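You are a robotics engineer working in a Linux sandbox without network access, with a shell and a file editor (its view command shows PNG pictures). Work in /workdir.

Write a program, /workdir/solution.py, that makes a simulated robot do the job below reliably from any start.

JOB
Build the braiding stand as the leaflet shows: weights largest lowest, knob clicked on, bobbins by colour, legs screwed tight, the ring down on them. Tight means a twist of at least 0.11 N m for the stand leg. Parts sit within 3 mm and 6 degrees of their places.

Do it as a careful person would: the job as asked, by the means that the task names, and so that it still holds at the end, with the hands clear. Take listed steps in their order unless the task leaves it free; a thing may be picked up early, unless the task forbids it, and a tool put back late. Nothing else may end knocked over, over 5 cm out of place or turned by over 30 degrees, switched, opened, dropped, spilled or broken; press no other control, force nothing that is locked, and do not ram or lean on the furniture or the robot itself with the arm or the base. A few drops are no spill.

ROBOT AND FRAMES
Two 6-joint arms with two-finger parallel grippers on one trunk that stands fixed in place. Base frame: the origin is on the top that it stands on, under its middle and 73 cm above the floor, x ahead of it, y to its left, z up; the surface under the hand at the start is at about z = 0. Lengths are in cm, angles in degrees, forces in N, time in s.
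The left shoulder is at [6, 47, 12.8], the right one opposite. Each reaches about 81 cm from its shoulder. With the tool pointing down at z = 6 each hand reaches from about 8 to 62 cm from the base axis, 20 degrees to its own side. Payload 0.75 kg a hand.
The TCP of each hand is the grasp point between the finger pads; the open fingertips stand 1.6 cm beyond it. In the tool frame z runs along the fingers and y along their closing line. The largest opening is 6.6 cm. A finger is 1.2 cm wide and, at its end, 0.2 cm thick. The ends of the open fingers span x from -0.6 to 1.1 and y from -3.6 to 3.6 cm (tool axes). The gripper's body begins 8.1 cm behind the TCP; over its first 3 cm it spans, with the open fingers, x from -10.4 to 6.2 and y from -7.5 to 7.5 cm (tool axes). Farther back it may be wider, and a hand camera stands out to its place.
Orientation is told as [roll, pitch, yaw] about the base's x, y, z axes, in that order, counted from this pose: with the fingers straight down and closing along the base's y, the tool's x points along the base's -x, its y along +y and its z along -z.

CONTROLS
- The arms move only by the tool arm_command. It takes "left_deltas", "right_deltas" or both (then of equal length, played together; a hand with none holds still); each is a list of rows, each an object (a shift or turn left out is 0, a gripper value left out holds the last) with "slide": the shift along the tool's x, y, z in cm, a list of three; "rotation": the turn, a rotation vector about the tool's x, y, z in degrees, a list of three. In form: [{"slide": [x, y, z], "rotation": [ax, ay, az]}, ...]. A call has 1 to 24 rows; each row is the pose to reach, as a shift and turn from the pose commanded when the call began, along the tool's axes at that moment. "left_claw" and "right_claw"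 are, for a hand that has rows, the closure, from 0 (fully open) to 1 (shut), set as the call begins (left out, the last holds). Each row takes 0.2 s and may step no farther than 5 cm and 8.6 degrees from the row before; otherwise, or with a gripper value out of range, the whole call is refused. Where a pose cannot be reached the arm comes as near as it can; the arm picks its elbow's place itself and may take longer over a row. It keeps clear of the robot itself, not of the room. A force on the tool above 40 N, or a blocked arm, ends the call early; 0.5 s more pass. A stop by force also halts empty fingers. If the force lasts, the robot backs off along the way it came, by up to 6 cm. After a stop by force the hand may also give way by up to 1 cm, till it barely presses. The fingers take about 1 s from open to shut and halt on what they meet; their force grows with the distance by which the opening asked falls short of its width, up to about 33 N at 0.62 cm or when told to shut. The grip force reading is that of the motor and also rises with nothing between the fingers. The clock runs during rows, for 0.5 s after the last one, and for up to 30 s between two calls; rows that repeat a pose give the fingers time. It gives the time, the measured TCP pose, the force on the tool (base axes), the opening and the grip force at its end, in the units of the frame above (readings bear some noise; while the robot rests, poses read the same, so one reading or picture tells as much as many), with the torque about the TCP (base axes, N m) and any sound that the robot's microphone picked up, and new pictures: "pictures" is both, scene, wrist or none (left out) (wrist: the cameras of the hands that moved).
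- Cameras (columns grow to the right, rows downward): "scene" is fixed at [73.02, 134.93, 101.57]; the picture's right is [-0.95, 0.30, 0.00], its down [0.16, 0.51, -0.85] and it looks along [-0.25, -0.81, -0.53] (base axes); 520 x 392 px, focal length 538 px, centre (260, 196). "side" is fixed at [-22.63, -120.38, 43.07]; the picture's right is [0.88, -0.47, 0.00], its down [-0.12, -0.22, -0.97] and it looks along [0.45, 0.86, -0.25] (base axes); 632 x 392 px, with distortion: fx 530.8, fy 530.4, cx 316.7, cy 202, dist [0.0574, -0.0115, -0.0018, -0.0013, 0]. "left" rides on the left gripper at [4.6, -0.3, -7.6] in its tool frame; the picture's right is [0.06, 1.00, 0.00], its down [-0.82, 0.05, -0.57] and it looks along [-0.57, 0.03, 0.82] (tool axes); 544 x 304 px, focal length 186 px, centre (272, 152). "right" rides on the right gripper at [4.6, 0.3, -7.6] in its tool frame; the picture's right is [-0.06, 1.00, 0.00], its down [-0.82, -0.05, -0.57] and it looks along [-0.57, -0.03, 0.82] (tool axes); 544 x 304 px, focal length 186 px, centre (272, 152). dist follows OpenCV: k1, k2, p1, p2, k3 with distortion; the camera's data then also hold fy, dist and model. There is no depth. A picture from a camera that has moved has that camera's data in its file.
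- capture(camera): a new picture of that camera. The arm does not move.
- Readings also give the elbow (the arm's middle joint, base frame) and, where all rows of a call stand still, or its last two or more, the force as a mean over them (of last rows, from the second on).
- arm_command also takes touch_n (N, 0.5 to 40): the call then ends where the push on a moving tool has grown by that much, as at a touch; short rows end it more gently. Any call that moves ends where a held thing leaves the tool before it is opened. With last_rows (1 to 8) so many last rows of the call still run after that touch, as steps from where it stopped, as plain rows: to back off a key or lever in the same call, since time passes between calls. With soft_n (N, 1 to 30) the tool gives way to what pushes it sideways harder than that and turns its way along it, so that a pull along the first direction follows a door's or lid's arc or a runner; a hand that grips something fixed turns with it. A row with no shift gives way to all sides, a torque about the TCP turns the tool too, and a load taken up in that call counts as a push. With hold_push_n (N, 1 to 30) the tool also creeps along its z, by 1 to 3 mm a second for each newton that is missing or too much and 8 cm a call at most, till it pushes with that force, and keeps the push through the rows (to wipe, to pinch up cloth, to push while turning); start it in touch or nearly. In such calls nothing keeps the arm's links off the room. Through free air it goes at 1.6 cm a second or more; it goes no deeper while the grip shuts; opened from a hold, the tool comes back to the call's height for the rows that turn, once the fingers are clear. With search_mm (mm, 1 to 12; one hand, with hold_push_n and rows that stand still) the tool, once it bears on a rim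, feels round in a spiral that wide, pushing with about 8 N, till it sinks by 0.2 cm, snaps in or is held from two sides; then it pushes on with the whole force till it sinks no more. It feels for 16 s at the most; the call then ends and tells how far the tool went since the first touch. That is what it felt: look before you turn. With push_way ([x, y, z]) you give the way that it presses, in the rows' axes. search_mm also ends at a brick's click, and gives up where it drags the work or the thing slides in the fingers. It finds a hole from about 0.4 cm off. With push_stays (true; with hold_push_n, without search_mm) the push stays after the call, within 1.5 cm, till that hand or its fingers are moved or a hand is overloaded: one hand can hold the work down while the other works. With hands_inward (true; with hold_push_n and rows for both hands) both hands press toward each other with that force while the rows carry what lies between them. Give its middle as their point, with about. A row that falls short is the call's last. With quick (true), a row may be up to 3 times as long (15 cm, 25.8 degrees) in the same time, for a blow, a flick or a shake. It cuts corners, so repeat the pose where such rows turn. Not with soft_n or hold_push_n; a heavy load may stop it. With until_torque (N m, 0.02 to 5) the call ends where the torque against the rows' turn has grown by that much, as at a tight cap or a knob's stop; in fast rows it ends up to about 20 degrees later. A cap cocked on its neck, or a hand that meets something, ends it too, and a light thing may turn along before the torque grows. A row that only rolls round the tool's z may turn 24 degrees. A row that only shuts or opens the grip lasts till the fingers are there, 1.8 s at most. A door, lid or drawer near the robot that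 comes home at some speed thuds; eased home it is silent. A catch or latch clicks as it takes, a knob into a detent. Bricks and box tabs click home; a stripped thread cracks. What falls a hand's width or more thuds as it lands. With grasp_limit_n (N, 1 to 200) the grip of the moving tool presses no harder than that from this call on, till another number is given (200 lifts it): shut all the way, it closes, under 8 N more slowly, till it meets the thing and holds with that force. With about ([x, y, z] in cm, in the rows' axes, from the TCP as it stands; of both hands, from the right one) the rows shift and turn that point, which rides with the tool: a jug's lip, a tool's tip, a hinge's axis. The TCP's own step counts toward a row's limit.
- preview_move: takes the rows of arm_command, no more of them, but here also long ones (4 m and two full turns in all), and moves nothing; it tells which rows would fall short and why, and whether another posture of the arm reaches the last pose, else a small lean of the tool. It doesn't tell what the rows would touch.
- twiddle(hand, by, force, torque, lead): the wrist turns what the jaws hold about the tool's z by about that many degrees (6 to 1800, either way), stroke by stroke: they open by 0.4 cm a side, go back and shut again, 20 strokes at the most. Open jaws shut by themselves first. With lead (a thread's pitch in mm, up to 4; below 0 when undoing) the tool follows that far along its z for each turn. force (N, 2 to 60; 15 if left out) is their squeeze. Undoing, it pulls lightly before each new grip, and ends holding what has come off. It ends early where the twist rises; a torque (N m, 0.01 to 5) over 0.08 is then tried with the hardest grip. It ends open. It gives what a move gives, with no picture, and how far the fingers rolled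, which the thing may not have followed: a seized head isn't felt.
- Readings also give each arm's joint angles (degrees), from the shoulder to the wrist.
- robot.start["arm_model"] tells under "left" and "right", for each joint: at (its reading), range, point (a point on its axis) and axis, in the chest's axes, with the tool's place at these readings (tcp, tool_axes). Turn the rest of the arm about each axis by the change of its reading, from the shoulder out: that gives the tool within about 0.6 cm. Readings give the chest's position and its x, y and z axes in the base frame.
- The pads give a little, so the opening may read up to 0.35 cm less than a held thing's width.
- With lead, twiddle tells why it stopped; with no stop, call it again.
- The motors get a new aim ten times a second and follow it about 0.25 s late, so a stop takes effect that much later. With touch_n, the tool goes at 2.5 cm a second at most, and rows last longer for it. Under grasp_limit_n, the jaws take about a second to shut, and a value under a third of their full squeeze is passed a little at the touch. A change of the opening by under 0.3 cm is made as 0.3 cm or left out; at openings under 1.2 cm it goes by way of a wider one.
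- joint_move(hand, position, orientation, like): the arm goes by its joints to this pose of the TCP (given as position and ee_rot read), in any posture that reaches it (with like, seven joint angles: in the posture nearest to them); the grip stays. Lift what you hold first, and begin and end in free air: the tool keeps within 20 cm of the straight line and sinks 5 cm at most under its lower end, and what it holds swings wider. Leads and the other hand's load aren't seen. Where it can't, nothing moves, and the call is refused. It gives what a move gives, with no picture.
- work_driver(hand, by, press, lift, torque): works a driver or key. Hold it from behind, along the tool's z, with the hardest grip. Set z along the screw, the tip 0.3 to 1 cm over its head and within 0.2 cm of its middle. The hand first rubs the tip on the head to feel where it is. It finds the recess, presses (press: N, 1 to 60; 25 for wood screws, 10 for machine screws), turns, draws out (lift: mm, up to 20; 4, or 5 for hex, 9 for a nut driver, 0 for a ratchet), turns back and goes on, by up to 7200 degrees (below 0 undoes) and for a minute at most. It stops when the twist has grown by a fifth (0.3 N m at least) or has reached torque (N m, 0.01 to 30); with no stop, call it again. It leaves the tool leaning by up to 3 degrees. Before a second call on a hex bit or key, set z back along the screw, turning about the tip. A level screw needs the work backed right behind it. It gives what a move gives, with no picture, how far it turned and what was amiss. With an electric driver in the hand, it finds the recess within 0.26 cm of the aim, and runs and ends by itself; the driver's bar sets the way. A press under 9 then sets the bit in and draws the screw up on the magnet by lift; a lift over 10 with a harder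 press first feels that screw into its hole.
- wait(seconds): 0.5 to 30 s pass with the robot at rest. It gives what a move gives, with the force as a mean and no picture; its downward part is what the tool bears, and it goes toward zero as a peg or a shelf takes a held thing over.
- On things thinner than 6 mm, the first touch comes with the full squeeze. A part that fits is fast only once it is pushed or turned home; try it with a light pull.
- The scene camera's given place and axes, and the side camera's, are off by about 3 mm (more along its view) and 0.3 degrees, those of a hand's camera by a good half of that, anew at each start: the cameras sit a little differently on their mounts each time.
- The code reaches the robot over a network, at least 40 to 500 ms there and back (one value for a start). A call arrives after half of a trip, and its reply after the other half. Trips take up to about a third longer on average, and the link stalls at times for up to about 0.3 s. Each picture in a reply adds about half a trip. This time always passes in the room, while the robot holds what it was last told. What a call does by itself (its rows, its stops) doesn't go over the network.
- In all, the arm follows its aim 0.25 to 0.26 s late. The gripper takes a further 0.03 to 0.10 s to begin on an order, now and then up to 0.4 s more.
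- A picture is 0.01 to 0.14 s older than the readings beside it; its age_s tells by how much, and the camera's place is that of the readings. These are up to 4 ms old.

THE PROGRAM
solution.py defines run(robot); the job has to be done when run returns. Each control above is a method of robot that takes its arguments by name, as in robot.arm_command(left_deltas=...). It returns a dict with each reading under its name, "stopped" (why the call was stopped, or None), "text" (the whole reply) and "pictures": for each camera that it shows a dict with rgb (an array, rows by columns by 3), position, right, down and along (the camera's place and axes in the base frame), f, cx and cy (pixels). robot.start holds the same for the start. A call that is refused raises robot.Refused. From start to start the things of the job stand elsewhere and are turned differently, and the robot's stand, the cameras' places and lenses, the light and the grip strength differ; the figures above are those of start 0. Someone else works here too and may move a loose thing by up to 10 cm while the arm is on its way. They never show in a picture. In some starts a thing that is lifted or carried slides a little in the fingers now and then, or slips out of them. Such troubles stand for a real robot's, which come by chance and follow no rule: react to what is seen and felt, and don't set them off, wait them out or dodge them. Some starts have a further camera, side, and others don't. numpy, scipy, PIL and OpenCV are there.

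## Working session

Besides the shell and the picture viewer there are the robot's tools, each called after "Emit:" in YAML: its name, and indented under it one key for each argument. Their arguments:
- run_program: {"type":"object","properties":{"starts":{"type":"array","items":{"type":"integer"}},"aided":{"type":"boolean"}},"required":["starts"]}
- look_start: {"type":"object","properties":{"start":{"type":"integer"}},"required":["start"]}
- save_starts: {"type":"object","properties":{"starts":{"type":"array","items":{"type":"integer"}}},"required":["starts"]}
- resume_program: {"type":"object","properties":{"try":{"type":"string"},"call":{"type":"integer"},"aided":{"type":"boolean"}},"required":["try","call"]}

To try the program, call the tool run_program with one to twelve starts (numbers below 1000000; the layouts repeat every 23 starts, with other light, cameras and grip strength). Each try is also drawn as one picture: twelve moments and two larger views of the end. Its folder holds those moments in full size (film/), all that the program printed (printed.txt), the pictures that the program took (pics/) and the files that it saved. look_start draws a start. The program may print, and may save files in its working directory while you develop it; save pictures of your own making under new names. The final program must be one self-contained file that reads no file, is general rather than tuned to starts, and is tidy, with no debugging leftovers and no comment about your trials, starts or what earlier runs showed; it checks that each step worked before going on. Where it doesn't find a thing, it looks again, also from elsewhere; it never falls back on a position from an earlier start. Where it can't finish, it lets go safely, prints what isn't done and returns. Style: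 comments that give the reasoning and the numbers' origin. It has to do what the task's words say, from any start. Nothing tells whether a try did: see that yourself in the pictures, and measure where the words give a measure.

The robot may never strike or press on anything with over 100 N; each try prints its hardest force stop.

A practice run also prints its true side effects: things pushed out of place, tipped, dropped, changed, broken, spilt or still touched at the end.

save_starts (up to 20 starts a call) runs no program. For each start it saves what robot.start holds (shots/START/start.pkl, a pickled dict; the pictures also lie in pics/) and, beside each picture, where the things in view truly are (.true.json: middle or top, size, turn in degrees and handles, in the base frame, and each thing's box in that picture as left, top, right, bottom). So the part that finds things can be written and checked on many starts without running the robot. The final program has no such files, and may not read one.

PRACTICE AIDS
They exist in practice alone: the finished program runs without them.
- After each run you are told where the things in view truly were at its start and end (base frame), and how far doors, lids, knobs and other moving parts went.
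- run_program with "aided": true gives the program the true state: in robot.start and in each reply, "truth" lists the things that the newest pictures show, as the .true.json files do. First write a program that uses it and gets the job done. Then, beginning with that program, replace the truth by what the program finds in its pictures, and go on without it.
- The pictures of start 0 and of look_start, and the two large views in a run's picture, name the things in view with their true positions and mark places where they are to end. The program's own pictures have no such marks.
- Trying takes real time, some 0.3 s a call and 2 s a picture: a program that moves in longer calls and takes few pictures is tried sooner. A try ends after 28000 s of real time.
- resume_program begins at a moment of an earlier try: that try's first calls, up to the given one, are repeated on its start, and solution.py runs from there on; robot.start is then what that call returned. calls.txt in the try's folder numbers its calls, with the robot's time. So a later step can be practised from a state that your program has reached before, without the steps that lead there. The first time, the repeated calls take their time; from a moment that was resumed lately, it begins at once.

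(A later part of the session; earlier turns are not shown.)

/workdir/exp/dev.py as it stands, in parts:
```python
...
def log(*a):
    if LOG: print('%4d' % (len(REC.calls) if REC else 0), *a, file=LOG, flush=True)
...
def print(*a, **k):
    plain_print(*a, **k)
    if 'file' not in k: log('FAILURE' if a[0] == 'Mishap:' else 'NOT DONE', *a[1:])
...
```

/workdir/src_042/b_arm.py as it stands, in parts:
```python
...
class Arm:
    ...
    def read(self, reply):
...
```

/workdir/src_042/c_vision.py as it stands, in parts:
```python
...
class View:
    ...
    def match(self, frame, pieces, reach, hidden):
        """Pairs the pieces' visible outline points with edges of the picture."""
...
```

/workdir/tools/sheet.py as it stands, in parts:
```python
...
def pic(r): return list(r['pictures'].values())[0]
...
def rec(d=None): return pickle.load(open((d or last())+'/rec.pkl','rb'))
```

```bash
cd /workdir && cat src/i_build.py
```

```text
# ---------------------------------------------------------------- building

class Builder(Bench):
    """Carries out the leaflet's steps, and checks each."""

    # ---- taking a part

    def look_closely(self, view, part):
        """The part as a close view shows it, or None. Whatever else lies there is noted instead."""
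        kind, fits, views = part.kind, [], [view, *part.views]
        self.loose.remove(part)
        if kind is RING:
            rise, tilt = (.5, 1.5) if tilt_of(part.frame) > 2 else (.2, .2)
            spread = spread_of((1, 1, rise), (tilt, tilt, 4))
            fits.append((kind, view.fit_placed(kind.pieces, part.frame, spread, (12, 8, 5, 3, 2, 2))))
        elif part.stands:
            fits.append((kind, fit_standing(view, kind, part.place, .45 if kind is LEG else .25)))
        # From afar a toppled knob looks much like a standing one.
        if kind is KNOB or not (part.stands or kind is RING):
            fits.append((kind, self.fit_loose(views, kind, part.place, [part.frame])))
        tried = []
        for other, place in suspects(view) if kind not in (LEG, RING) else ():
            near = norm((place - part.place)[:2])
            fresh = not any(other is k and norm(place - p) < .6 for k, p in tried)
            if fresh and (near < 2.5 and other in self.missing or other is kind and near < 12):
                tried.append((other, place))
                fits.append((other, fit_standing(view, other, place, .25)))
        found = []
        for other, fit in sorted((item for item in fits if item[1]), key=lambda item: -item[1].merit()):
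            seen = Part(other, other.settled(fit.frame), 1 + fit.share(), views)
            log('  close', other.name, '%.2f' % fit.share(), fit.count, seen.place, '%.0f' % tilt_of(seen.frame))  #D
            # Weights and knob have look-alikes in the other kit, so they must fit better.
            enough = .75 if other in WEIGHTS and seen.stands else .66 if other is KNOB and seen.stands else .5
            if fit.share() > enough and has_its_colour(view, other, seen.frame) and not any(map(seen.overlaps, found)):
                self.note(seen)
                found.append(seen)
        shot(view, 'pre', *[(inverse(view.camera) @ p.frame, p.kind.pieces) for p in found])  #D
        return min((p for p in found if p.kind is kind), key=lambda p: norm(p.place - part.place), default=None)

    def take(self, part, move):
        """Picks a part up as planned; returns False if it does not lie as the plan had it."""
        arm, kind, tool = move.arm, part.kind, move.source @ move.hold
        over = part.top + 3 + TIP - tool[2, 3]
        self.travel(arm, raised(tool, over + 2 * self.refutations(part)))
        arm.grip(OPEN)
        seen = self.look_closely(arm.look(), part)
        if seen is None:
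            self.refute(part)
            return False
        frame = kind.alike(seen.frame, move.source)
        change, tool = difference(frame @ move.hold, tool), frame @ move.hold
        if norm(change[:3]) > 1.2 or norm(change[3:]) > 15:
            return False
        arm.grip(kind.opening)
        arm.tour(plumb_line(arm, tool, np.linspace(over - 1, .7, 4)), 2.)
        pinch = np.array([0, 0, 1.])
        arm.poise(tool, pinch, .5, .12)
        arm.sink(pinch, carry(tool, pinch)[2] + .15)
        arm.relax()
        # The fingers centre the part and square it with their faces; along these it stays as it is.
        offset = difference(inverse(arm.tool()) @ frame, inverse(move.hold))
        held = displaced(inverse(move.hold), offset * [1, 0, 1, 0, 1, kind is RING])
        arm.grip(0)
        self.loose.remove(seen)
        log(' grip %.2f' % arm.width, difference(held, inverse(move.hold)))  #D
        give = .8 if kind in BOBBINS.values() else .45      # the pads give by 0.35 cm, and so does thread
        if not -give < arm.width - kind.width < .25:
            self.refute(seen)
            arm.grip(kind.opening)
            arm.tour(plumb_line(arm, arm.tool(), np.linspace(0, over, 5)[1:]), 2.)
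            return False
        arm.load, arm.held, self.refound = kind, held, False
        arm.tour(plumb_line(arm, arm.tool(), (1, 2, 3, 4)), 1.5, free=False)
        return True

    def measure_hold(self, view):
        """Fits the held part in a view: it can slide and swing between the pads, but not across them."""
        def attempt(start, slide, swing, handicap, reaches=(6, 4, 3, 2, 2)):
            spread = lever @ spread_of((slide, .08, slide), (1, swing, 2 if kind is RING else .01), axes) @ lever.T
            fit = view.fit(kind.in_hand, guess, spread, reaches, view.fingers, start)
            # The larger the change and the fewer the edge points, the better it has to fit.
            change = difference(fit.frame, guess)
            surprise = handicap + .1 * change @ np.linalg.solve(spread, change)
            return fit.share() - surprise / np.sqrt(len(fit.good) + 1), fit

        arm = view.arm
        kind, back = arm.load, inverse(arm.lens())
        guess, axes = back @ arm.held, back[:3, :3]
        lever = np.eye(6)       # it swings about where it is pinched
        lever[:3, 3:] = np.radians(np.cross(np.eye(3), guess[:3, 3] - carry(back, UP * (kind.height < 3)))).T
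        fits = [attempt(displaced(guess, lever @ np.r_[axes @ (x, 0, z), axes @ (0, angle, 0)]), slide, swing, handicap)
                for slide, swing, handicap in ((.25, 3, 0), (.6, 12, .8))
                for x, angle, z in box((0, -slide, slide), (0, -swing, swing), (0, -slide, slide))]
        if kind is LEG:     # its head is so near the camera that a fit only finds it from within 0.2 cm
            frame = max(fits, key=lambda item: item[0])[1].frame
            fits += [attempt(frame @ pose(.3 * k * UP), 1, 12, 1, (14, 9, 6, 4, 3, 2)) for k in range(-6, 7)]
        fit = max(fits, key=lambda item: item[0])[1]
        log('  load %.2f %d' % (fit.share(), fit.count), difference(arm.lens() @ fit.frame, arm.held), arm.width)  #D
        if fit.share() > .45:
            arm.held = arm.lens() @ fit.frame

    def look_at_load(self, arm):
        """Measures how the part now sits in the fingers, and tells whether the base is in its place."""
        view = arm.look()
        if arm.has_lost_load():
            raise Failure(f'the {arm.load.name} has left the fingers')
        self.measure_hold(view)
        view.hide(arm.load, arm.tool() @ arm.held, 5)
        shot(view, 'load', (inverse(arm.lens()) @ arm.held, arm.load.pieces), (self.calibration.seen_from(view, self.calibration.state), base_pieces(self.seated)))  #D
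        return self.calibration.observe(view, base_pieces(self.seated))

    @staticmethod
    def tool_for(arm, frame):
        """The tool's pose that brings the held part to a frame."""
        return frame @ inverse(arm.held)

    def set_down_costs(self, arm, frames, rise):
        return set_down_costs(arm, arm.load, inverse(arm.held), frames, rise, self.obstacles())

    def let_go(self, arm):
        """Opens without pressing on anything, and rises clear of the part."""
        part = Part(arm.load, arm.tool() @ arm.held, 1)
        arm.relax()
        arm.load = None
        arm.grip(part.kind.opening)
        over = part.top + 1.5 - carry(arm.tool(), FINGERTIPS)[2]
        arm.tour(plumb_line(arm, arm.tool(), np.linspace(0, over, 5)[1:]), 2.)

    # ---- putting it on the table

    def free_places(self, kind, cost, count):
        """The cheapest places, 5 cm apart, that have room on the table for a part and the fingers."""
        places, chosen = grid(0, (8, 50), (-40, 40), 2.).reshape(-1, 3), []
        roomy = clearance(places, self.obstacles()) > max(kind.radius, kind.height / 2) + 2.2
        for at in sorted(places[roomy], key=cost):
            if len(chosen) < count and all(norm(at - other) > 5 for other in chosen):
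                chosen.append(at)
        return chosen

    def put_down(self, arm, places):
        """Stands the held part on the one of these places that suits the hand best."""
        kind = arm.load
        for rise in (3, .6):        # a look in between tells how it sits in the fingers by now
            frames = [frame for at in places for frame in set_downs(kind, inverse(arm.held), pose(at))]
            costs = self.set_down_costs(arm, frames, 1)
            if costs.min(initial=np.inf) > BLOCKED:
                raise Failure(f'there is no room to put the {kind.name} down')
            costs += [norm(turn_of((self.tool_for(arm, frame) @ inverse(arm.tool()))[:3, :3])) / 30 for frame in frames]
            frame, places = frames[costs.argmin()], [places[costs.argmin() // len(YAWS)]]
            self.travel(arm, self.tool_for(arm, raised(frame, rise)))
            self.look_at_load(arm)
        arm.sink(arm.held[:3, 3], -.5)
        frame = arm.tool() @ arm.held
        upright = pose(frame[:3, 3] * (1, 1, 0), rot_z(bearing(frame[:, 0])))
        self.note(Part(kind, kind.settled(frame) if kind.stays_lying(inverse(arm.held)) else upright, 1))
        self.let_go(arm)

    def set_aside(self, arm):
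        """Stands what the hand holds on the table nearby, well within its reach."""
        def cost(place):
            return norm(place - here) + 3 * max(0, norm(place - arm.shoulder) - 50)

        here = arm.tool()[:3, 3]
        if arm.load:
            self.put_down(arm, self.free_places(arm.load, cost, 8))

    def relay(self, part, target, rise):
        """The best Move to a place on the table from which a second one leads on, costed with both."""
        def span(place):
            return max(50, *(norm((place - arm.shoulder)[:2]) for arm in self.arms)) + .05 * norm(place - part.place)

        best, obstacles = Move(), self.obstacles(part)
        # Either both arms reach the place, or it is close by and only serves to stand the part up.
        for place in (self.free_places(part.kind, span, 4)
                      + self.free_places(part.kind, lambda at: norm(at - part.place), 1 if part.stands else 4)):
            first = best_move(self.arms, part.kind, part.frame, pose(place), 1, obstacles)
            if first.cost + 3 < best.cost:
                first.cost += 3 + best_move(self.arms, part.kind, pose(place), target, rise, obstacles).cost
                best = min(best, first, key=lambda move: move.cost)
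        return best

    # ---- putting it on its peg

    def better_twist(self, arm, frame, rise):
        """A part that has swung in the fingers needs another lean of the hand, maybe from another side."""
        twists = YAWS[::6 if arm.load is RING else 1]
        costs = self.set_down_costs(arm, [frame @ pose(axes=rot_z(twist)) for twist in twists], rise)
        log('  stance %.1f best %.1f' % (costs[0], costs.min()))  #D
        if costs.min() > BLOCKED:
            raise Failure(f'the {arm.load.name} sits askew in the fingers')
        return twists[costs.argmin()] if costs[0] > costs.min() + 4 else 0

    def foot_from(self, arm, seat):
        """Where the held part's foot is, counted from a seat in the base's frame."""
        return carry(inverse(self.base) @ arm.tool(), arm.held[:3, 3]) - seat

    def thread(self, arm, seat, top, yaw):
        """Lowers the held part over its peg; `seat` is in the base's frame, `top` the peg's height.

        The base stands loose and would be dragged along by a part that feels around on the peg.
        So the part comes straight down, and if it lands on the peg it lifts and tries anew where
        the hole is most likely to be, given the places at which it was not.
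        """
        def frame(height, aside=(0, 0)):
            return self.base @ pose((*seat[:2] + aside, height), rot_z(yaw))

        # The pictures place part and peg to about 0.1 cm, and the chamfers catch about 0.13 cm.
        spots = grid(0, (-.48, .5), (-.48, .5), .04).reshape(-1, 3)[:, :2]
        belief = 1 / (1 + (norm(spots, axis=1) / .2) ** 2) ** 3
        catch = np.exp(-(cdist(spots, spots) / .16) ** 2)
        kind, gap = arm.load, None
        for _ in range(14):
            twist = self.better_twist(arm, frame(seat[2]), top + .8 - seat[2])
            if twist or gap is None:
                yaw, gap = yaw + twist, 2
                self.travel(arm, self.tool_for(arm, frame(top + gap)))
            elif gap == 2:
                gap = .8
                arm.straight(self.tool_for(arm, frame(top + gap)))
            else:
                foot, aside = arm.held[:3, 3], spots[np.argmax(catch @ belief)]
                arm.poise(self.tool_for(arm, frame(top, aside)), foot, .6, .05)
                arm.nudge(top - .1 - arm.slopes_at(foot)[0][2])
                tried = [self.foot_from(arm, seat)[:2]]
                log(' peck', aside, tried[0])  #D
                if arm.sink(foot, top - .7):
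                    return
                log(' missed', self.foot_from(arm, seat))  #D
                tried.append(self.foot_from(arm, seat)[:2])     # pressing slides it by about 0.1 cm
                belief *= 1 - .85 * np.exp(-(cdist(spots, tried).min(1) / .14) ** 4)
                self.calibration.loosen(.03)
                arm.nudge(top + gap - arm.slopes_at(foot)[0][2])
            # A poor view from close by cannot overrule a fresh one from above. The ring hides the
            # base; it goes by the view that was taken just before it was lifted.
            if not self.look_at_load(arm) and gap < 2 and not self.refound and kind is not RING:
                raise Failure('the base is not where it was')
        raise Failure(f'the {kind.name} does not go onto its peg')

    def mount(self, arm, seat, top, yaw):
        """Threads the held part on, lowers it to its seat and lets go once a picture shows it there."""
        kind, arm.heard = arm.load, ''
        self.thread(arm, seat, top, yaw)
        # A leg rests on its thread, 0.4 cm up, till it is screwed down.
        foot, rest = arm.held[:3, 3], seat[2] + (.4 if kind is LEG else 0)
        if arm.slopes_at(foot)[0][2] > rest + 1:
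            frame = arm.tool() @ arm.held
            frame[:3, 3] = carry(self.base, (*seat[:2], rest + .3))
            arm.straight(self.tool_for(arm, frame), .8, free=False)
        arm.sink(foot, rest + (-.3 if kind in (KNOB, LEG, RING) else .15))
        self.calibration.loosen(.2)
        if kind is KNOB:
            arm.press(32)
        else:
            arm.relax()
            self.look_at_load(arm)
            miss = self.foot_from(arm, (*seat[:2], rest))
            log(' seat', miss, arm.heard)  #D
            # The ring is pressed home later; weights and bobbins fit loosely and slide down by themselves.
            if norm(miss[:2]) > .5 or miss[2] > {LEG: .55, RING: .9}.get(kind, 1.2):
                raise Failure(f'the {kind.name} does not reach its seat')
        self.seated.append((kind, seat))
        self.let_go(arm)

    def push(self, place, width, force):
        """Presses on a place with the fingertips so far apart; tells how far above it they stayed."""
        arm = self.working
        axes = tool_axes(bearing(place - arm.shoulder))
        tool = within_reach(arm, pose(place - TIP * axes[:, 2], axes), FINGERTIPS)
        self.travel(arm, raised(tool, 3))
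        arm.grip(width)
        arm.straight(raised(tool, 1.2))
        arm.poise(tool, FINGERTIPS, 1, .1)
        arm.sink(FINGERTIPS, place[2] - 1)
        arm.press(force)
        height = carry(arm.tool(), box((-.6, .6), (0,), (TIP,)))[:, 2].min()
        arm.relax()
        arm.tour(plumb_line(arm, arm.tool(), (1, 2, 3)), 2.)
        self.calibration.loosen(.2)
        log(' push %.2f' % (height - place[2]), arm.heard)  #D
        return height - place[2]

    def click_knob(self):
        """A weak grip slides on the knob before the catch takes; then the shut fingertips press it."""
        if 'snap' not in self.working.heard:
            kind, seat = self.seated[-1]
            self.push(carry(self.base, seat + kind.height * UP), 0, 32)
        if 'snap' not in self.working.heard:
            raise Failure('the knob was not heard to click')

    def settle_ring(self):
        """Presses on both sides of the bore: where the ring's middle is down, all of it is."""
        kind, seat = self.seated[-1]
        if self.push(carry(self.base, seat + kind.height * UP), OPEN, 14) > .3:
            raise Failure('the ring does not go down on the legs')

    # ---- from the table to the seat

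    def plan(self, parts, seat, top):
        """The easiest of these parts, a Move for it, and whether that ends at the seat or on the table."""
        target, rise = self.base @ pose(seat), top + .8 - seat[2]
        part, move = min(((part, best_move(self.arms, part.kind, part.frame, target, rise, self.obstacles(part)))
                          for part in parts), key=lambda pair: pair[1].cost)
        # A leg topples easily, so it is stood on the table only if nothing else helps.
        relay = self.relay(part, target, rise) if move.cost > (BLOCKED if part.kind is LEG else 7) else move
        log(' move %.1f relay %.1f' % (move.cost, relay.cost), part.place, '%.0f' % tilt_of(part.frame))  #D
        return (part, move, True) if move.cost <= relay.cost else (part, relay, False)

    def choose(self, kind, seat, top):
        """Plans for the surest part of this kind in reach, and looks harder and harder if there is none."""
        def rank(part):     # what has fallen may lie in the way of its twin
            return self.credit(part) + .2 * (self.credit(part) > .6 and not part.stands)

        while True:
            astray = kind in self.leads and len(self.sure_parts(kind)) < self.missing.count(kind)
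            parts = [part for part in self.loose if part.kind is kind and self.credit(part) > .58 - .05 * self.effort]
            while parts and (self.effort or not astray):
                best = [part for part in parts if rank(part) > max(map(rank, parts)) - .08]
                part, move, direct = self.plan(best, seat, top)
                if move.cost < BLOCKED * (1 + part.stands + self.effort / 3):       # the obstacles are drawn large
                    return part, move, direct
                parts.remove(part)
                part.worth = min(part.worth, .6)    # so the next search tells anew how it lies
            if self.effort == 4:
                raise GivenUp(f'the {kind.name} was not found within reach')
            self.search_for(kind, self.leads.get(kind), self.effort)
            self.effort += 1

    def install(self, kind, seat, top):
        """Finds a part of this kind and mounts it, by way of the table where no one arm reaches both."""
        seat, count, trouble = np.array(seat, float), len(self.seated), f'the {kind.name} could not be picked up'
        self.effort = misses = 0
        log('INSTALL', kind.name, seat)  #D
        for _ in range(14):
            try:
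                if misses > 1:      # a fresh grip may do better
                    self.set_aside(self.working)
                if not self.working.load:
                    misses, (part, move, direct) = 0, self.choose(kind, seat, top)
                    log('  %s lean %.0f' % (move.arm.side, 180 - tilt_of(move.hold)), move.arm.readings_for(move.source @ move.hold), move.arm.readings_for(move.target @ move.hold))  #D
                    if kind is RING and direct:
                        self.look_at_stand(move.arm, move.target @ move.hold)
                    if not self.take(part, move):
                        continue
                    self.effort = 0
                if direct:
                    self.mount(move.arm, seat, top, bearing((inverse(self.base) @ move.target)[:, 0]))
                else:
                    self.put_down(move.arm, [kind.middle(move.target) * (1, 1, 0)])
            except Failure as failure:
                trouble, misses = str(failure), misses + 1
                if self.recover(trouble) and self.has_landed(kind, seat):
                    self.seated.append((kind, seat))
            if len(self.seated) > count:
                return
        raise GivenUp(trouble)

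    def has_landed(self, kind, seat):
        """Whether a part that has slipped out near its peg has slid down onto its seat."""
        arm, frame, views = self.working, self.base @ pose(seat), []
        if norm((self.leads[kind] - frame[:3, 3])[:2]) < 4:
            aims = [(*frame[:2, 3], bearing(frame[:3, 3] - arm.shoulder) + twist) for twist in (0, 60)]
            with suppress(Failure):
                views = self.views_of(arm, aims, seat[2] + kind.height + 15)
        if not views:
            return False
        fit = fit_through(views, kind.pieces, frame, spread_of((.1, .1, .3), 1))
        log('  landed %.2f' % fit.share(), difference(fit.frame, frame))  #D
        return worth_of(kind, fit) > .65 and norm(difference(fit.frame, frame)[:3]) < .6

    def look_at_stand(self, arm, tool):
        """Calibrates an arm on the base from just over a pose, so that it can go there blind."""
        for height in (4, 8, 12):
            self.travel(arm, raised(tool, height))
            arm.grip(OPEN)
            if self.calibration.observe(arm.look(), base_pieces(self.seated)):
                return
        raise Failure('the base is not where it was')

    def recover(self, trouble):
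        """Lifts the working hand clear after a mishap and finds the base anew; True if it lost its load."""
        print('Mishap:', trouble)
        arm = self.working
        lost = arm.load and arm.has_lost_load()
        if lost:
            self.leads[arm.load], arm.load = carry(arm.tool(), arm.held[:3, 3]), None
        elif not arm.aim_known:
            self.margin = min(self.margin + .5, 2)
        with suppress(Failure):
            if not arm.load:
                arm.grip(arm.width + 1.6)
            arm.tour(plumb_line(arm, arm.tool(), (2, 4, 6, 8)), 1.5, free=False)
            if arm.load is not RING:        # which would hide it
                self.find_base(arm, 2)
                self.refound = True
        return lost

    # ---- screwing a leg tight

    def screw(self, at):
        """Screws a leg down by upright strokes of the tool's roll; False if no leg stands there."""
        def upright(arm):
            """The grip's pose: so low that the rail clears the legs' tops by 2 cm, which spares reach."""
            place = carry(self.base, (*at, 11.5))
            return pose(place, tool_axes(bearing(place - arm.shoulder) + 150))

        def twist():
            arm.send([arm.aim + 2.5 * roll, arm.aim + 5 * roll])
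            return abs(np.dot(arm.reply[arm.side + '_torque'], arm.tool()[:3, 2]))

        arm, roll = min(self.arms, key=lambda arm: strain(arm, upright(arm))), np.eye(6)[5]
        log('TIGHTEN', arm.side, arm.readings_for(upright(arm)))  #D
        self.travel(arm, raised(upright(arm), 8.5))
        arm.grip(4.6)
        arm.tour(plumb_line(arm, upright(arm), (6, 4, 2, .3)), 2.)
        # Tight is 0.11 N m, and the wrist's own friction adds 0.03 to the reading. The first stop has
        # to show more, since it may have come while the twist was only beginning to rise.
        enough = .17
        for _ in range(9):      # the thread has 3.2 turns, a stroke 0.8
            arm.renew_aim()
            self.calibration.observe(arm.look(), base_pieces(self.seated))
            arm.poise(upright(arm), np.zeros(3), 0, .08)
            arm.grip(0)
            if arm.width < LEG.width / 2:
                self.recover('the leg does not stand on its stud')
                return False
            if abs(arm.width - LEG.width) > .5:
                raise Failure('the leg sits askew in the fingers')
            arm.send([arm.aim + 290 * roll], until_torque=.09)
            log('  stroke', bool(arm.reply['stopped']), arm.q, carry(inverse(self.base) @ arm.tool(), np.zeros(3)) - (*at, 0), arm.width)  #D
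            # The reading scatters by 0.04 N m, so take the mean of four. The pads slip at about
            # 0.2 N m, which keeps the thread from being stripped.
            reached = np.mean([twist() for _ in range(4)]) if arm.reply['stopped'] else 0
            if reached: log('   twist %.3f' % reached, arm.heard)  #D
            arm.relax()
            arm.grip(3.8)
            self.calibration.loosen(.15)
            if reached >= enough:
                arm.tour(plumb_line(arm, arm.tool(), (2, 4, 6, 8.5)), 2.)
                return True
            enough = .14 if reached else enough
            arm.send([arm.aim + (-150 - arm.q[5]) * roll])
        raise Failure('a leg does not get tight')

    def fix_leg(self, at):
        """Stands a leg on a stud and screws it tight; one that has toppled off is fetched again."""
        for _ in range(3):
            self.install(LEG, (*at, BOARD_TOP), STUD_TOP)
            if self.persist(self.screw, at):
                return
            self.leads[LEG] = carry(self.base, self.seated.pop()[1])
        raise GivenUp('a leg does not stay on its stud')

    def persist(self, step, *arguments):
        """Tries a step up to three times."""
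        for _ in range(3):
            try:
                return step(*arguments)
            except Failure as failure:
                trouble = str(failure)
                self.recover(trouble)
        raise GivenUp(trouble)

    # ---- the leaflet

    def farthest_first(self, places, arm):
        return sorted(places, key=lambda at: -norm(carry(self.base, (*at, 0)) - arm.shoulder))

    def check(self, step, *arguments):
        """Persists at a step whose failure is reported, but is no reason to leave the rest undone."""
        try:
            self.persist(step, *arguments)
        except GivenUp as trouble:
            print('Not done:', trouble)

    def build(self):
        self.persist(self.explore)
        height = BOARD_TOP
        for kind in WEIGHTS + [KNOB]:
            if 'w' in SKIP: break  #D
            self.install(kind, (0, 0, height), ROD_TOP)
            height += kind.height
        self.check(self.click_knob)
        for colour, kind in BOBBINS.items():
            if 'b' in SKIP: break  #D
            pins = [at for at, wanted in zip(PINS, PIN_COLOURS) if wanted == colour]
            for at in self.farthest_first(pins, self.right):
                self.install(kind, (*at, BOARD_TOP), PIN_TOP)
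        if 'l' in SKIP: return  #D
        # The far legs come first, while no others stand in the way of the leaning hand.
        for at in self.farthest_first(STUDS, self.left):
            self.fix_leg(at)
        self.install(RING, (0, 0, BOARD_TOP + LEG_SHOULDER), BOARD_TOP + LEG.height)
        self.check(self.settle_ring)


def run(robot):
    builder = Builder(robot)
    try:
        builder.build()
    except Exception as trouble:        # whatever it is, the hands still have to let go and withdraw
        log(traceback.format_exc())  #D
        print('Not done:', trouble)
        print('Not mounted:', ', '.join(kind.name for kind in builder.missing) or 'nothing')
    for arm in sorted(builder.arms, key=lambda arm: arm is not builder.working):
        for step in (builder.set_aside, builder.park):
            with suppress(robot.Refused):
                builder.check(step, arm)
```

```bash
cd /workdir && ls runs/051_start322 | grep -v '^s0' ; grep -n "def log" -A12 exp/dev.py; grep -n "ring\|INSTALL ring" runs/051_start322/log.txt | tail -20 | cut -c1-220; python3 - <<'E'
import cv2,numpy as np
d='runs/051_start322/'
t=[cv2.imread(d+f) for f in ('s0800_pre.jpg','s0825_pre.jpg','s0862_pre.jpg')]
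print([x.shape for x in t])
cv2.imwrite('view/a.png',np.hstack([cv2.resize(x,(544,304)) for x in t]))
E
```

```text
calls.txt
film
film.png
log.txt
pics
printed.txt
rec.pkl
solution.py
7:def log(*a):
8-    if LOG: print('%4d' % (len(REC.calls) if REC else 0), *a, file=LOG, flush=True)
9-class Recorder:
10-    def __init__(s, robot):
11-        s.robot, s.start, s.Refused, s.calls = robot, robot.start, robot.Refused, []
12-    def __getattr__(s, name):
13-        f = getattr(s.robot, name)
14-        def call(**kw):
15-            r = f(**kw); slim = dict(r)
16-            if r.get('pictures'):
17-                slim['pictures'] = {k: {**p, 'rgb': cv2.imencode('.png', p['rgb'], [cv2.IMWRITE_PNG_COMPRESSION, 1])[1]} for k, p in r['pictures'].items()}
18-            s.calls.append((name, kw, slim))
19-            if r.get('stopped') or r.get('heard'): log('** stopped:', r.get('stopped'), 'heard:', r.get('heard'))
48:  64 world [('leg', [16.0, 21.5, 1.4], 0.89), ('leg', [14.5, 16.5, 1.4], 0.85), ('leg', [17.5, 26.5, 1.4], 0.85), ('leg', [19.0, 32.0, 1.4], 0.84), ('ring', [39.8, 26.7, 0.2], 1.0), ('small weight', [24.6, -34.1, 0.0]
724: 793 INSTALL ring [ 0.   0.  15.2]
730: 800   close ring 0.49 199 [39.84 26.57  0.11] 0
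741: 821 world [('smallest weight', [23.2, -60.5, -0.1], 0.65), ('ring', [39.9, 26.6, 0.0], 1.0)]
747: 825   close ring 0.45 169 [39.87 26.57  0.07] 0
764: 858 world [('smallest weight', [23.2, -60.5, -0.1], 0.65), ('ring', [40.1, 26.3, 0.1], 1.0)]
770: 862   close ring 0.47 163 [39.85 26.57  0.09] 0
800: 919 world [('smallest weight', [23.2, -60.5, -0.1], 0.65), ('ring', [40.1, 26.3, 0.2], 1.0)]
833: 981 world [('ring', [40.1, 26.3, 0.2], 1.0)]
846:<run_path>.GivenUp: the ring was not found within reach
848: 981 NOT DONE the ring was not found within reach
849: 981 NOT DONE ring
[(608, 1088, 3), (608, 1088, 3), (608, 1088, 3)]
```

View /workdir/view/a.png

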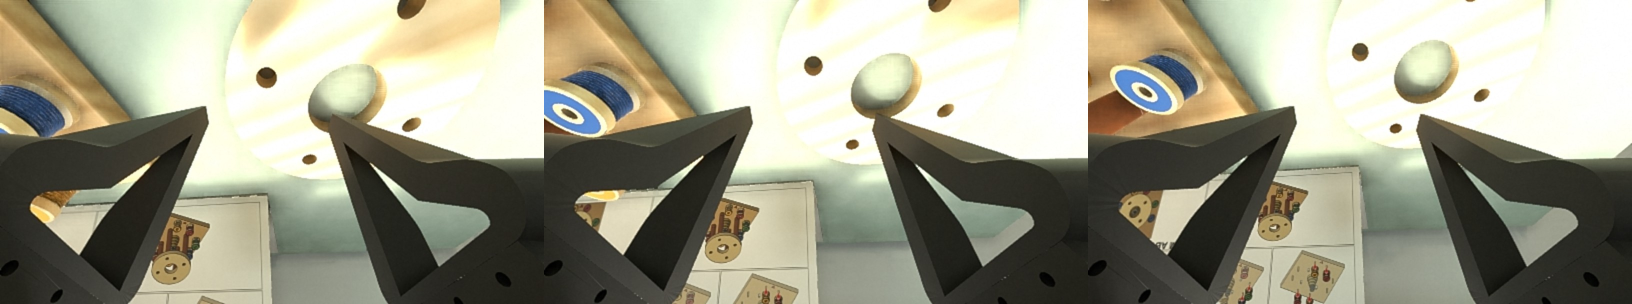

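```bash
cd /workdir && grep -n "INSTALL knob" runs/051_start34/log.txt; awk '/INSTALL knob/{p=1} /INSTALL yellow/{p=0} p' runs/051_start34/log.txt | grep -v "observe\|stance\|world\| route" | cut -c1-130 | head -120
```

```text
203: 200 INSTALL knob [0. 0. 7.]
 200 INSTALL knob [0. 0. 7.]
 200  move 1.4 relay 1.4 [ 50.26 -29.84  -0.02] 0
 200   right lean 0 [20.81 31.45 85.32 -0.58 62.6   7.55] [60.2  41.18 53.86 -0.58 84.29  4.43]
 203   close knob 0.96 110 [ 50.38 -29.76  -0.14] 0
 203   close knob 0.93 55 [ 50.38 -29.76  -0.14] 0
 203   close knob 0.93 55 [ 50.37 -29.77  -0.13] 0
 205    poise 0.23 0.72
 206    poise 0.06 0.70
 207    sink 1.37 F 2
 208    sink 0.82 F 0
 210  grip 2.09 [-0.05  0.   -0.04  0.   -0.61 -0.  ]
 213   load 0.89 34 [ -0.61   0.     0.19   0.4  -13.77  -0.  ] 2.09
 213   base 0.88 279 [-0.01  0.02  0.    0.02  0.01  0.05]
 215   load 0.78 31 [-0.14  0.01  0.11  0.03 -1.83  0.  ] 2.09
 215   base 0.90 299 [ 0.04 -0.03  0.02 -0.09  0.01  0.03]
 217   load 0.75 30 [-0.03 -0.02  0.01  0.01 -0.59  0.  ] 2.09
 217   base 0.88 303 [ 0.01  0.02  0.02 -0.1  -0.02 -0.03]
 217    poise 0.13 0.71
 218    poise 0.06 0.89
 219    poise 0.11 0.95
 220    poise 0.07 1.02
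 221    poise 0.07 0.58
 222  peck [-0. -0.] [ 0.02 -0.08]
 223    sink 7.83 F 0
 224    sink 7.69 F 1
 225    sink 7.69 F 10
 226    sink 7.68 F 7
 226  missed [ 0.02 -0.1   0.68]
 228   load 0.79 30 [ 0.05 -0.01 -0.04  0.15  0.49  0.  ] 2.09
 228   base 0.88 303 [-0.01 -0.02 -0.   -0.05 -0.03  0.03]
 228    poise 0.20 0.69
 229    poise 0.16 0.69
 230    poise 0.01 0.74
 231  peck [-0.    0.04] [-0.06 -0.03]
 232    sink 7.82 F 1
 233    sink 7.74 F 5
 234    sink 7.74 F 6
 235    sink 7.73 F 10
 235  missed [-0.04  0.02  0.73]
 237   load 0.84 32 [ 0.   -0.   -0.01  0.06 -0.03  0.  ] 2.09
 237   base 0.87 295 [ 0.   -0.02  0.01 -0.02 -0.04 -0.01]
 237    poise 0.02 0.39
 238    poise 0.03 0.65
 239  peck [0.08 0.08] [0.03 0.01]
 240    sink 7.76 F 6
 241    sink 7.75 F 8
 242    sink 7.75 F 8
 242  missed [0.02 0.   0.75]
 244   load 0.74 28 [-0.02 -0.    0.01  0.   -0.43  0.  ] 2.09
 244   base 0.88 302 [ 0.01 -0.    0.01 -0.03 -0.01  0.  ]
 244    poise 0.13 0.26
 245    poise 0.03 0.53
 246    poise 0.08 0.70
 247    poise 0.07 0.96
 248  peck [0.04 0.12] [0.03 0.13]
 249    sink 8.00 F 2
 250    sink 7.72 F 6
 251    sink 7.67 F 11
 252    sink 7.66 F 8
 252  missed [0.05 0.06 0.66]
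 254   load 0.79 31 [ 0.06 -0.01 -0.01  0.09  0.42  0.  ] 2.09
 254   base 0.88 299 [-0.02 -0.    0.   -0.01 -0.05 -0.01]
 254    poise 0.37 0.60
 255    poise 0.08 0.74
 256    poise 0.04 0.81
 257  peck [-0.16  0.04] [-0.2  -0.05]
 258    sink 7.73 F -2
 259    sink 7.71 F 0
 260    sink 7.64 F 8
 261    sink 7.65 F 5
 262    sink 7.65 F 10
 262  missed [-0.18  0.    0.65]
 264   load 0.82 32 [ 0.   -0.   -0.01  0.01 -0.08  0.  ] 2.09
 264   base 0.87 286 [ 0.    0.02 -0.   -0.03  0.   -0.02]
 264    poise 0.38 0.74
 265    poise 0.09 0.83
 266    poise 0.10 0.81
 267    poise 0.04 0.80
 268  peck [ 0.2  -0.04] [ 0.2  -0.16]
 269    sink 8.04 F 1
 270    sink 7.69 F -0
 271    sink 7.69 F 8
 272    sink 7.68 F 5
 272  missed [ 0.23 -0.13  0.68]
 274   load 0.85 33 [ 0.02  0.   -0.02 -0.07  0.18 -0.  ] 2.09
 274   base 0.87 298 [-0.01 -0.    0.01 -0.03 -0.02 -0.01]
 274    poise 0.21 0.77
 275    poise 0.07 0.72
 276    poise 0.06 0.58
 277  peck [0.16 0.12] [0.07 0.04]
 278    sink 8.27 F 0
 279    sink 7.72 F -3
 280    sink 7.73 F 1
 281    sink 7.72 F 6
 281  missed [ 0.11 -0.01  0.72]
 283   load 0.82 32 [-0.    0.   -0.   -0.06 -0.12 -0.  ] 2.09
 283   base 0.89 305 [-0.01  0.01 -0.01 -0.03 -0.04 -0.01]
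 283    poise 0.36 0.93
 284    poise 0.11 0.98
 285    poise 0.04 1.01
 286    poise 0.09 0.80
 287    poise 0.08 0.83
 288  peck [-0.12  0.2 ] [-0.14  0.15]
 289    sink 7.92 F -1
 290    sink 7.67 F 0
 291    sink 7.66 F 6
 292    sink 7.66 F 7
 292  missed [-0.14  0.13  0.66]
 294   load 0.85 33 [ 0.02  0.   -0.02 -0.01  0.29 -0.  ] 2.09
 294   base 0.89 294 [ 0.01 -0.01  0.02 -0.01 -0.01  0.02]
 294    poise 0.47 0.75
 295    poise 0.04 0.56
 296    poise 0.09 0.54
 297    poise 0.13 0.57
 298    poise 0.02 0.53
 299  peck [-0.04 -0.24] [-0.07 -0.25]
 300    sink 8.31 F 2
 301    sink 7.75 F -1
 302    sink 7.75 F 6
 303    sink 7.75 F 8
```

```bash
cd /workdir && awk '/INSTALL knob/{p=1} /INSTALL yellow/{p=0} p' runs/051_start34/log.txt | grep -v "observe\|stance\|world\| route\|poise\|sink\| base " | cut -c1-130 | tail -n +33 | grep -v "peck" | head -70; ls runs/051_start34/ | grep '^s0[234]' | tr '\n' ' '
```

```text
 292  missed [-0.14  0.13  0.66]
 294   load 0.85 33 [ 0.02  0.   -0.02 -0.01  0.29 -0.  ] 2.09
 303  missed [-0.1  -0.35  0.75]
 305   load 0.79 31 [-0.04 -0.01  0.03  0.16 -0.48  0.  ] 2.09
 312  missed [0.17 0.03 0.7 ]
 314   load 0.79 31 [ 0.01  0.   -0.01  0.01  0.11  0.  ] 2.09
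 322  missed [0.02 0.17 0.7 ]
 324   load 0.77 30 [-0.    0.    0.   -0.01 -0.07 -0.  ] 2.09
 324 FAILURE the knob does not go onto its peg
 327 board [32.5  0.   0. ] 0.76
 329   load 0.85 33 [ 0.01  0.   -0.01 -0.05  0.03 -0.  ] 2.09
 331   load 0.83 34 [-0.01 -0.01 -0.01 -0.03 -0.19 -0.  ] 2.09
 336  missed [-0.08 -0.03  0.68]
 338   load 0.83 34 [ 0.02 -0.   -0.02  0.03  0.11  0.  ] 2.09
 345  missed [ 0.06 -0.08  0.73]
 347   load 0.78 32 [-0.01 -0.01  0.01  0.12 -0.22  0.  ] 2.09
 354  missed [-0.04  0.04  0.69]
 356   load 0.78 32 [ 0.01  0.   -0.01  0.05  0.09 -0.  ] 2.09
 361  missed [-0.04  0.12  0.68]
 363   load 0.78 32 [ 0.01  0.   -0.01  0.02 -0.01  0.  ] 2.09
 370  missed [-0.06 -0.21  0.72]
 372   load 0.82 33 [ 0.    0.    0.02 -0.03  0.43  0.  ] 2.09
 379  missed [ 0.2  -0.03  0.66]
 381   load 0.82 33 [ 0.1   0.01 -0.03 -0.09  0.48  0.  ] 2.09
 389  missed [-0.29 -0.    0.63]
 391   load 0.85 34 [ 0.01  0.   -0.02 -0.04 -0.27 -0.  ] 2.09
 398  missed [0.13 0.13 0.68]
 400   load 0.79 31 [ 0.04 -0.   -0.02 -0.05 -0.04 -0.  ] 2.09
 408  missed [ 0.11 -0.21  0.68]
 410   load 0.85 33 [ 0.03  0.   -0.03 -0.06 -0.02 -0.  ] 2.09
 417  missed [-0.17  0.18  0.69]
 419   load 0.82 33 [ 0.01  0.01 -0.02 -0.15 -0.31  0.  ] 2.09
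 424  missed [-0.29 -0.24  0.73]
 426   load 0.88 35 [ 0.01 -0.   -0.02  0.01 -0.38  0.  ] 2.09
 433  missed [-0.08  0.18  0.75]
 435   load 0.88 35 [ 0.05  0.   -0.06 -0.06  0.22 -0.  ] 2.09
 435 FAILURE the knob does not go onto its peg
 438 board [32.5  0.   0. ] 0.75
 440   load 0.87 34 [-0.03 -0.    0.01 -0.02 -0.77  0.  ] 2.09
 442   load 0.90 35 [ 0.   -0.01 -0.02  0.01 -0.68  0.  ] 2.09
 449  move 1.4 relay 1.4 [ 13.95 -14.31   0.  ] 0
 449   right lean 0 [ 75.9    9.66 121.01  -0.41  48.77   2.72] [60.14 41.29 53.63 -0.41 84.44  4.4 ]
 452   close knob 0.91 102 [ 13.86 -14.5   -0.01] 0
 452   close knob 0.88 51 [ 13.86 -14.5   -0.02] 0
 452   close knob 0.88 51 [ 13.86 -14.5   -0.02] 0
 459  grip 2.02 [-0.05  0.   -0.12 -0.   -0.77 -0.  ]
 462   load 0.74 28 [-0.08  0.    0.03 -0.11 -0.56 -0.  ] 2.02
 464   load 0.87 33 [-0.02  0.    0.02 -0.13 -0.27 -0.  ] 2.02
 476    press 9.01833579072499 [-4.4 -6.6  9.1] 
 477    press 9.008991008166326 [ 0.5  1.3 12.3] 
 478 ** stopped: None heard: snap
 478    press 8.925904344210217 [ 2.6  4.4 18.7] snap
s0203_pre.jpg s0213_load.jpg s0215_load.jpg s0217_load.jpg s0228_load.jpg s0237_load.jpg s0244_load.jpg s0254_load.jpg s0264_load.jpg s0274_load.jpg s0283_load.jpg s0294_load.jpg s0305_load.jpg s0314_load.jpg s0324_load.jpg s0329_load.jpg s0331_load.jpg s0338_load.jpg s0347_load.jpg s0356_load.jpg s0363_load.jpg s0372_load.jpg s0381_load.jpg s0391_load.jpg s0400_load.jpg s0410_load.jpg s0419_load.jpg s0426_load.jpg s0435_load.jpg s0440_load.jpg s0442_load.jpg s0452_pre.jpg s0462_load.jpg s0464_load.jpg s0484_pre.jpg s0493_load.jpg s0495_load.jpg 
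```

```bash
cd /workdir && python3 - <<'E'
exec(open('/workdir/tools/env.py').read())
d='runs/051_start34/'
r=rec(d[:-1])
t=[];u=[]
for n in (213,217,294,462,464):
    x=cv2.imread(d+'s%04d_load.jpg'%n); t.append(cv2.resize(x[130:430,394:694],(310,310)))
    p=pic(r['calls'][n-1][2]); im=cv2.imdecode(p['rgb'],1)[...,::-1]
    u.append(cv2.resize(im[65:215,197:347],(310,310),interpolation=cv2.INTER_CUBIC))
cv2.imwrite('view/a.png',np.vstack([np.hstack(t),np.hstack(u)]))
E
grep -n "stance" runs/051_start34/log.txt | awk '$2>200 && $2<240'
```

```text
215: 211   stance 1.5 best 1.5
219: 213   stance inf best 3.3
223: 215   stance 3.4 best 3.4
226: 217   stance 3.4 best 3.4
240: 228   stance 3.4 best 3.4
252: 237   stance 3.5 best 3.5
```

View /workdir/view/a.png

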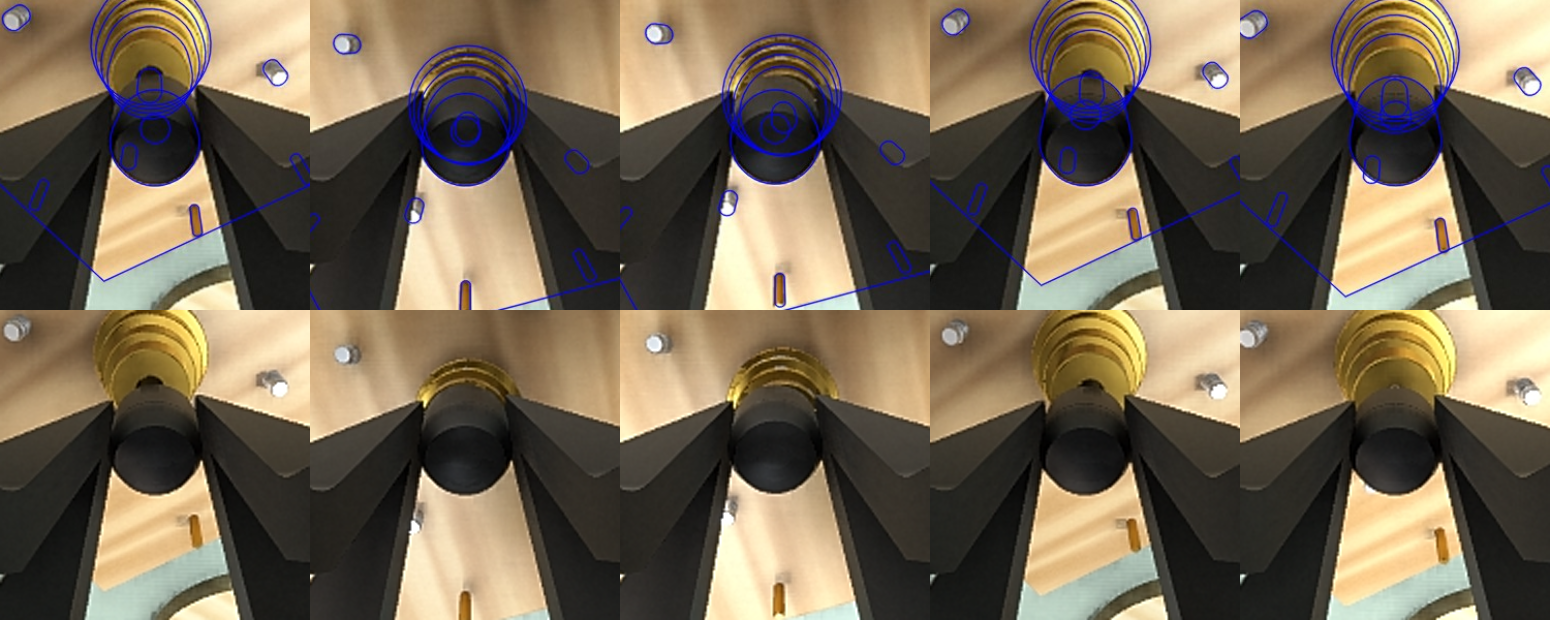

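```bash
cd /workdir && cat > tools/t89.py <<'E'
import glob,re
for d in sorted(glob.glob('runs/0[345]*_start*')):
    try: L=open(d+'/log.txt').read().split('\n')
    except: continue
    if int(d[5:8])<32: continue
    cur=None; out=[]
    for l in L:
        m=re.match(r'\s*(\d+) INSTALL (.*?) \[',l)
        if m: cur=[m.group(2),[],0,0]; out.append(cur); continue
        if cur is None: continue
        m=re.match(r'\s*(\d+)   load (\S+) (\d+) \[(.*?)\] (\S+)',l)
        if m:
            v=list(map(float,m.group(4).split()))
            if abs(v[4])>7 or abs(v[0])>.45 or abs(v[2])>.45: cur[1].append('%s:%s/%s x%.1f z%.1f a%.0f'%(m.group(1),m.group(2),m.group(3),v[0],v[2],v[4]))
        if ' missed' in l: cur[2]+=1
        if 'FAILURE' in l: cur[3]+=1
    for c in out:
        if c[1] or c[2]>2: print(d[5:],c[0],'| '.join(c[1][:5]),'missed',c[2],'fail',c[3])
E
python3 tools/t89.py | cut -c1-190
```

```text
032_start102 leg 726:0.83/119 x-0.5 z-0.0 a-3 missed 0 fail 0
032_start102 ring 865:0.78/233 x0.6 z0.0 a-0 missed 0 fail 0
032_start103 leg 472:0.94/178 x0.6 z-0.2 a3 missed 0 fail 0
032_start103 ring 806:0.69/211 x0.5 z-0.1 a0 missed 0 fail 0
032_start104 leg 493:0.86/184 x0.2 z0.7 a-1 missed 0 fail 0
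032_start105 green bobbin 420:0.67/212 x-0.3 z0.2 a-18 missed 0 fail 0
032_start106 leg 758:0.92/144 x-0.5 z-0.0 a-4 missed 0 fail 0
032_start108 leg 705:0.54/91 x1.6 z1.1 a8| 707:0.62/106 x0.8 z0.4 a4| 718:0.80/154 x1.8 z-0.3 a9 missed 0 fail 1
032_start108 ring 843:0.74/241 x0.6 z-0.0 a0 missed 0 fail 2
032_start109 leg 761:0.78/123 x-0.5 z0.0 a-3 missed 0 fail 0
032_start110 ring 809:0.72/225 x0.5 z-0.0 a1 missed 0 fail 0
033_start0 leg 393:0.93/141 x-0.3 z1.2 a-0 missed 0 fail 0
033_start2 ring 524:0.70/235 x0.7 z-0.1 a-0 missed 0 fail 0
033_start5 ring 374:0.67/223 x0.6 z0.1 a0 missed 0 fail 0
034_start114 ring 801:0.76/231 x0.5 z0.6 a-0 missed 0 fail 0
034_start117 ring 775:0.61/195 x0.5 z-0.1 a1 missed 0 fail 0
034_start118 ring 804:0.70/217 x0.5 z-0.1 a0 missed 0 fail 0
034_start120 leg 784:0.88/138 x-0.6 z0.0 a-5 missed 0 fail 0
034_start122 smallest weight 163:0.93/107 x0.3 z0.5 a5 missed 0 fail 0
034_start122 leg 768:0.89/142 x-0.5 z-0.0 a-3 missed 0 fail 0
034_start123 leg 726:0.91/146 x-0.5 z0.0 a-3 missed 0 fail 0
034_start123 ring 793:0.78/240 x0.5 z-0.1 a0 missed 0 fail 0
036_start0 ring 485:0.68/212 x0.5 z-0.1 a1 missed 0 fail 1
036_start11 leg 356:0.89/165 x0.4 z-1.1 a-0 missed 0 fail 1
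036_start2 leg 115:0.51/103 x0.5 z0.3 a3| 117:0.94/184 x1.3 z1.3 a3 missed 1 fail 1
036_start2 ring 507:0.71/247 x0.5 z0.0 a-1 missed 0 fail 1
036_start3 leg 115:0.61/115 x0.1 z-0.5 a3 missed 0 fail 1
036_start3 leg 437:0.79/150 x0.7 z-0.6 a5 missed 0 fail 1
036_start5 leg 353:0.88/152 x-0.3 z-0.6 a-3 missed 0 fail 0
037_start11 leg 357:0.85/160 x0.4 z-1.3 a-0 missed 0 fail 1
037_start6 leg 390:0.79/124 x0.1 z0.7 a-0 missed 0 fail 0
037_start9 leg 322:0.86/123 x-0.5 z-0.0 a-3 missed 1 fail 0
038_start12 blue bobbin 449:0.97/280 x0.0 z-0.7 a1 missed 0 fail 0
038_start13 green bobbin 381:0.95/272 x0.2 z-0.3 a9 missed 1 fail 0
038_start13 leg 627:0.88/146 x1.6 z1.4 a7| 629:0.87/155 x1.2 z-0.2 a6| 663:0.88/163 x-0.6 z0.1 a-5 missed 3 fail 0
038_start13 leg 739:0.82/126 x0.6 z1.6 a2 missed 0 fail 0
038_start13 ring 986:0.65/206 x0.5 z0.3 a-0 missed 0 fail 1
038_start16 leg 561:0.78/136 x0.5 z-0.1 a2 missed 1 fail 1
038_start18 leg 758:0.75/149 x0.0 z-1.8 a-0 missed 2 fail 1
038_start19 ring 873:0.68/231 x0.6 z-0.1 a-0 missed 0 fail 1
039_start1 leg  missed 10 fail 0
039_start1 ring 1006:0.72/246 x0.5 z-0.1 a-0 missed 0 fail 1
039_start12 ring 914:0.68/217 x0.5 z0.0 a-1 missed 0 fail 1
039_start18 green bobbin  missed 5 fail 1
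039_start18 leg 723:0.82/136 x-0.2 z-0.8 a-3 missed 0 fail 0
039_start2 leg 448:0.88/169 x0.8 z1.6 a1 missed 0 fail 0
039_start20 ring 856:0.70/234 x0.6 z-0.1 a1 missed 0 fail 1
039_start3 ring 836:0.71/263 x0.5 z-0.0 a0 missed 0 fail 1
039_start5 leg 1045:0.63/135 x0.5 z-0.3 a4 missed 3 fail 1
040_start136 ring 771:0.70/224 x0.5 z0.0 a0 missed 0 fail 0
040_start137 ring 776:0.66/193 x0.5 z-0.0 a2 missed 0 fail 0
040_start138 blue bobbin 447:0.96/288 x-0.7 z0.5 a-21 missed 0 fail 2
040_start140 ring 756:0.70/207 x0.6 z-0.1 a0 missed 0 fail 0
040_start141 ring 813:0.83/244 x0.4 z-0.6 a-4 missed 0 fail 0
040_start143 red bobbin 335:0.72/208 x-0.0 z-0.6 a3 missed 1 fail 0
040_start143 ring 848:0.71/223 x0.6 z0.0 a-0 missed 0 fail 0
040_start144 green bobbin 354:0.90/249 x-0.6 z0.4 a-14 missed 0 fail 2
040_start144 ring 836:0.69/230 x0.5 z-0.0 a0 missed 0 fail 0
040_start147 yellow bobbin 257:0.93/256 x-0.1 z-0.5 a0 missed 0 fail 0
040_start147 leg 702:0.89/126 x-0.5 z-0.0 a-3 missed 0 fail 0
041_start148 smallest weight 240:0.92/103 x0.3 z-0.1 a21 missed 1 fail 0
041_start148 leg 863:0.83/129 x-0.5 z0.0 a-4 missed 1 fail 0
041_start148 ring 926:0.76/221 x0.6 z0.3 a2 missed 0 fail 0
041_start149 ring 824:0.73/208 x0.5 z-0.0 a0 missed 0 fail 0
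041_start152 leg 660:0.94/137 x-0.5 z0.0 a-3 missed 1 fail 0
041_start154 leg 728:0.86/126 x-0.5 z0.1 a-3 missed 1 fail 0
041_start154 ring 802:0.73/231 x0.5 z0.0 a0 missed 0 fail 0
041_start155 yellow bobbin  missed 7 fail 0
041_start155 ring 842:0.72/226 x0.5 z0.0 a-0 missed 0 fail 0
041_start156 leg  missed 4 fail 0
041_start157 ring 821:0.71/238 x0.6 z0.0 a-0 missed 0 fail 0
041_start159 red bobbin 318:0.88/241 x-0.1 z-0.5 a6 missed 0 fail 0
041_start159 leg 539:0.87/163 x0.2 z0.6 a0 missed 1 fail 0
041_start159 ring 804:0.73/228 x0.5 z-0.0 a-1 missed 0 fail 0
042_start160 ring 773:0.74/222 x0.5 z0.2 a-0 missed 0 fail 0
042_start163 yellow bobbin  missed 4 fail 0
042_start163 leg 663:0.75/134 x0.1 z0.8 a-0 missed 1 fail 0
042_start164 red bobbin 318:0.90/256 x-0.2 z0.6 a1 missed 0 fail 0
042_start166 large weight 118:0.71/135 x-0.4 z0.2 a-14 missed 0 fail 0
042_start166 leg 672:0.75/112 x-0.6 z0.0 a-4 missed 1 fail 0
042_start167 knob 216:0.77/36 x0.5 z0.1 a2| 224:0.72/29 x-0.5 z-0.1 a-2 missed 1 fail 0
042_start167 ring 820:0.73/254 x0.5 z-0.1 a1 missed 0 fail 0
042_start179 ring 800:0.76/218 x0.5 z0.1 a-1 missed 0 fail 0
042_start181 ring 782:0.74/261 x0.6 z-0.1 a0 missed 3 fail 0
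042_start204 ring 829:0.69/226 x0.7 z-0.0 a-1 missed 0 fail 0
051_start29 ring 787:0.62/186 x0.6 z-0.1 a-0 missed 3 fail 0
051_start34 knob 213:0.89/34 x-0.6 z0.2 a-14 missed 23 fail 2
051_start34 red bobbin 548:0.74/255 x-0.3 z0.5 a-19 missed 0 fail 2
051_start34 red bobbin  missed 6 fail 1
051_start34 leg 824:0.81/174 x0.5 z1.3 a0 missed 0 fail 0
051_start347 leg 774:0.80/124 x-0.6 z-0.0 a-4 missed 2 fail 0
051_start351 leg 629:0.88/160 x0.2 z0.8 a0 missed 0 fail 0
051_start373 leg 523:0.90/138 x-0.5 z-0.0 a-3 missed 0 fail 0
051_start373 leg 599:0.89/140 x-0.5 z-0.0 a-3 missed 0 fail 0
051_start374 green bobbin 352:0.86/247 x-0.6 z0.3 a-15 missed 0 fail 2
051_start381 leg 677:0.91/133 x-0.5 z-0.1 a-4 missed 1 fail 0
051_start381 leg 762:0.92/134 x-0.5 z0.0 a-3 missed 1 fail 0
```

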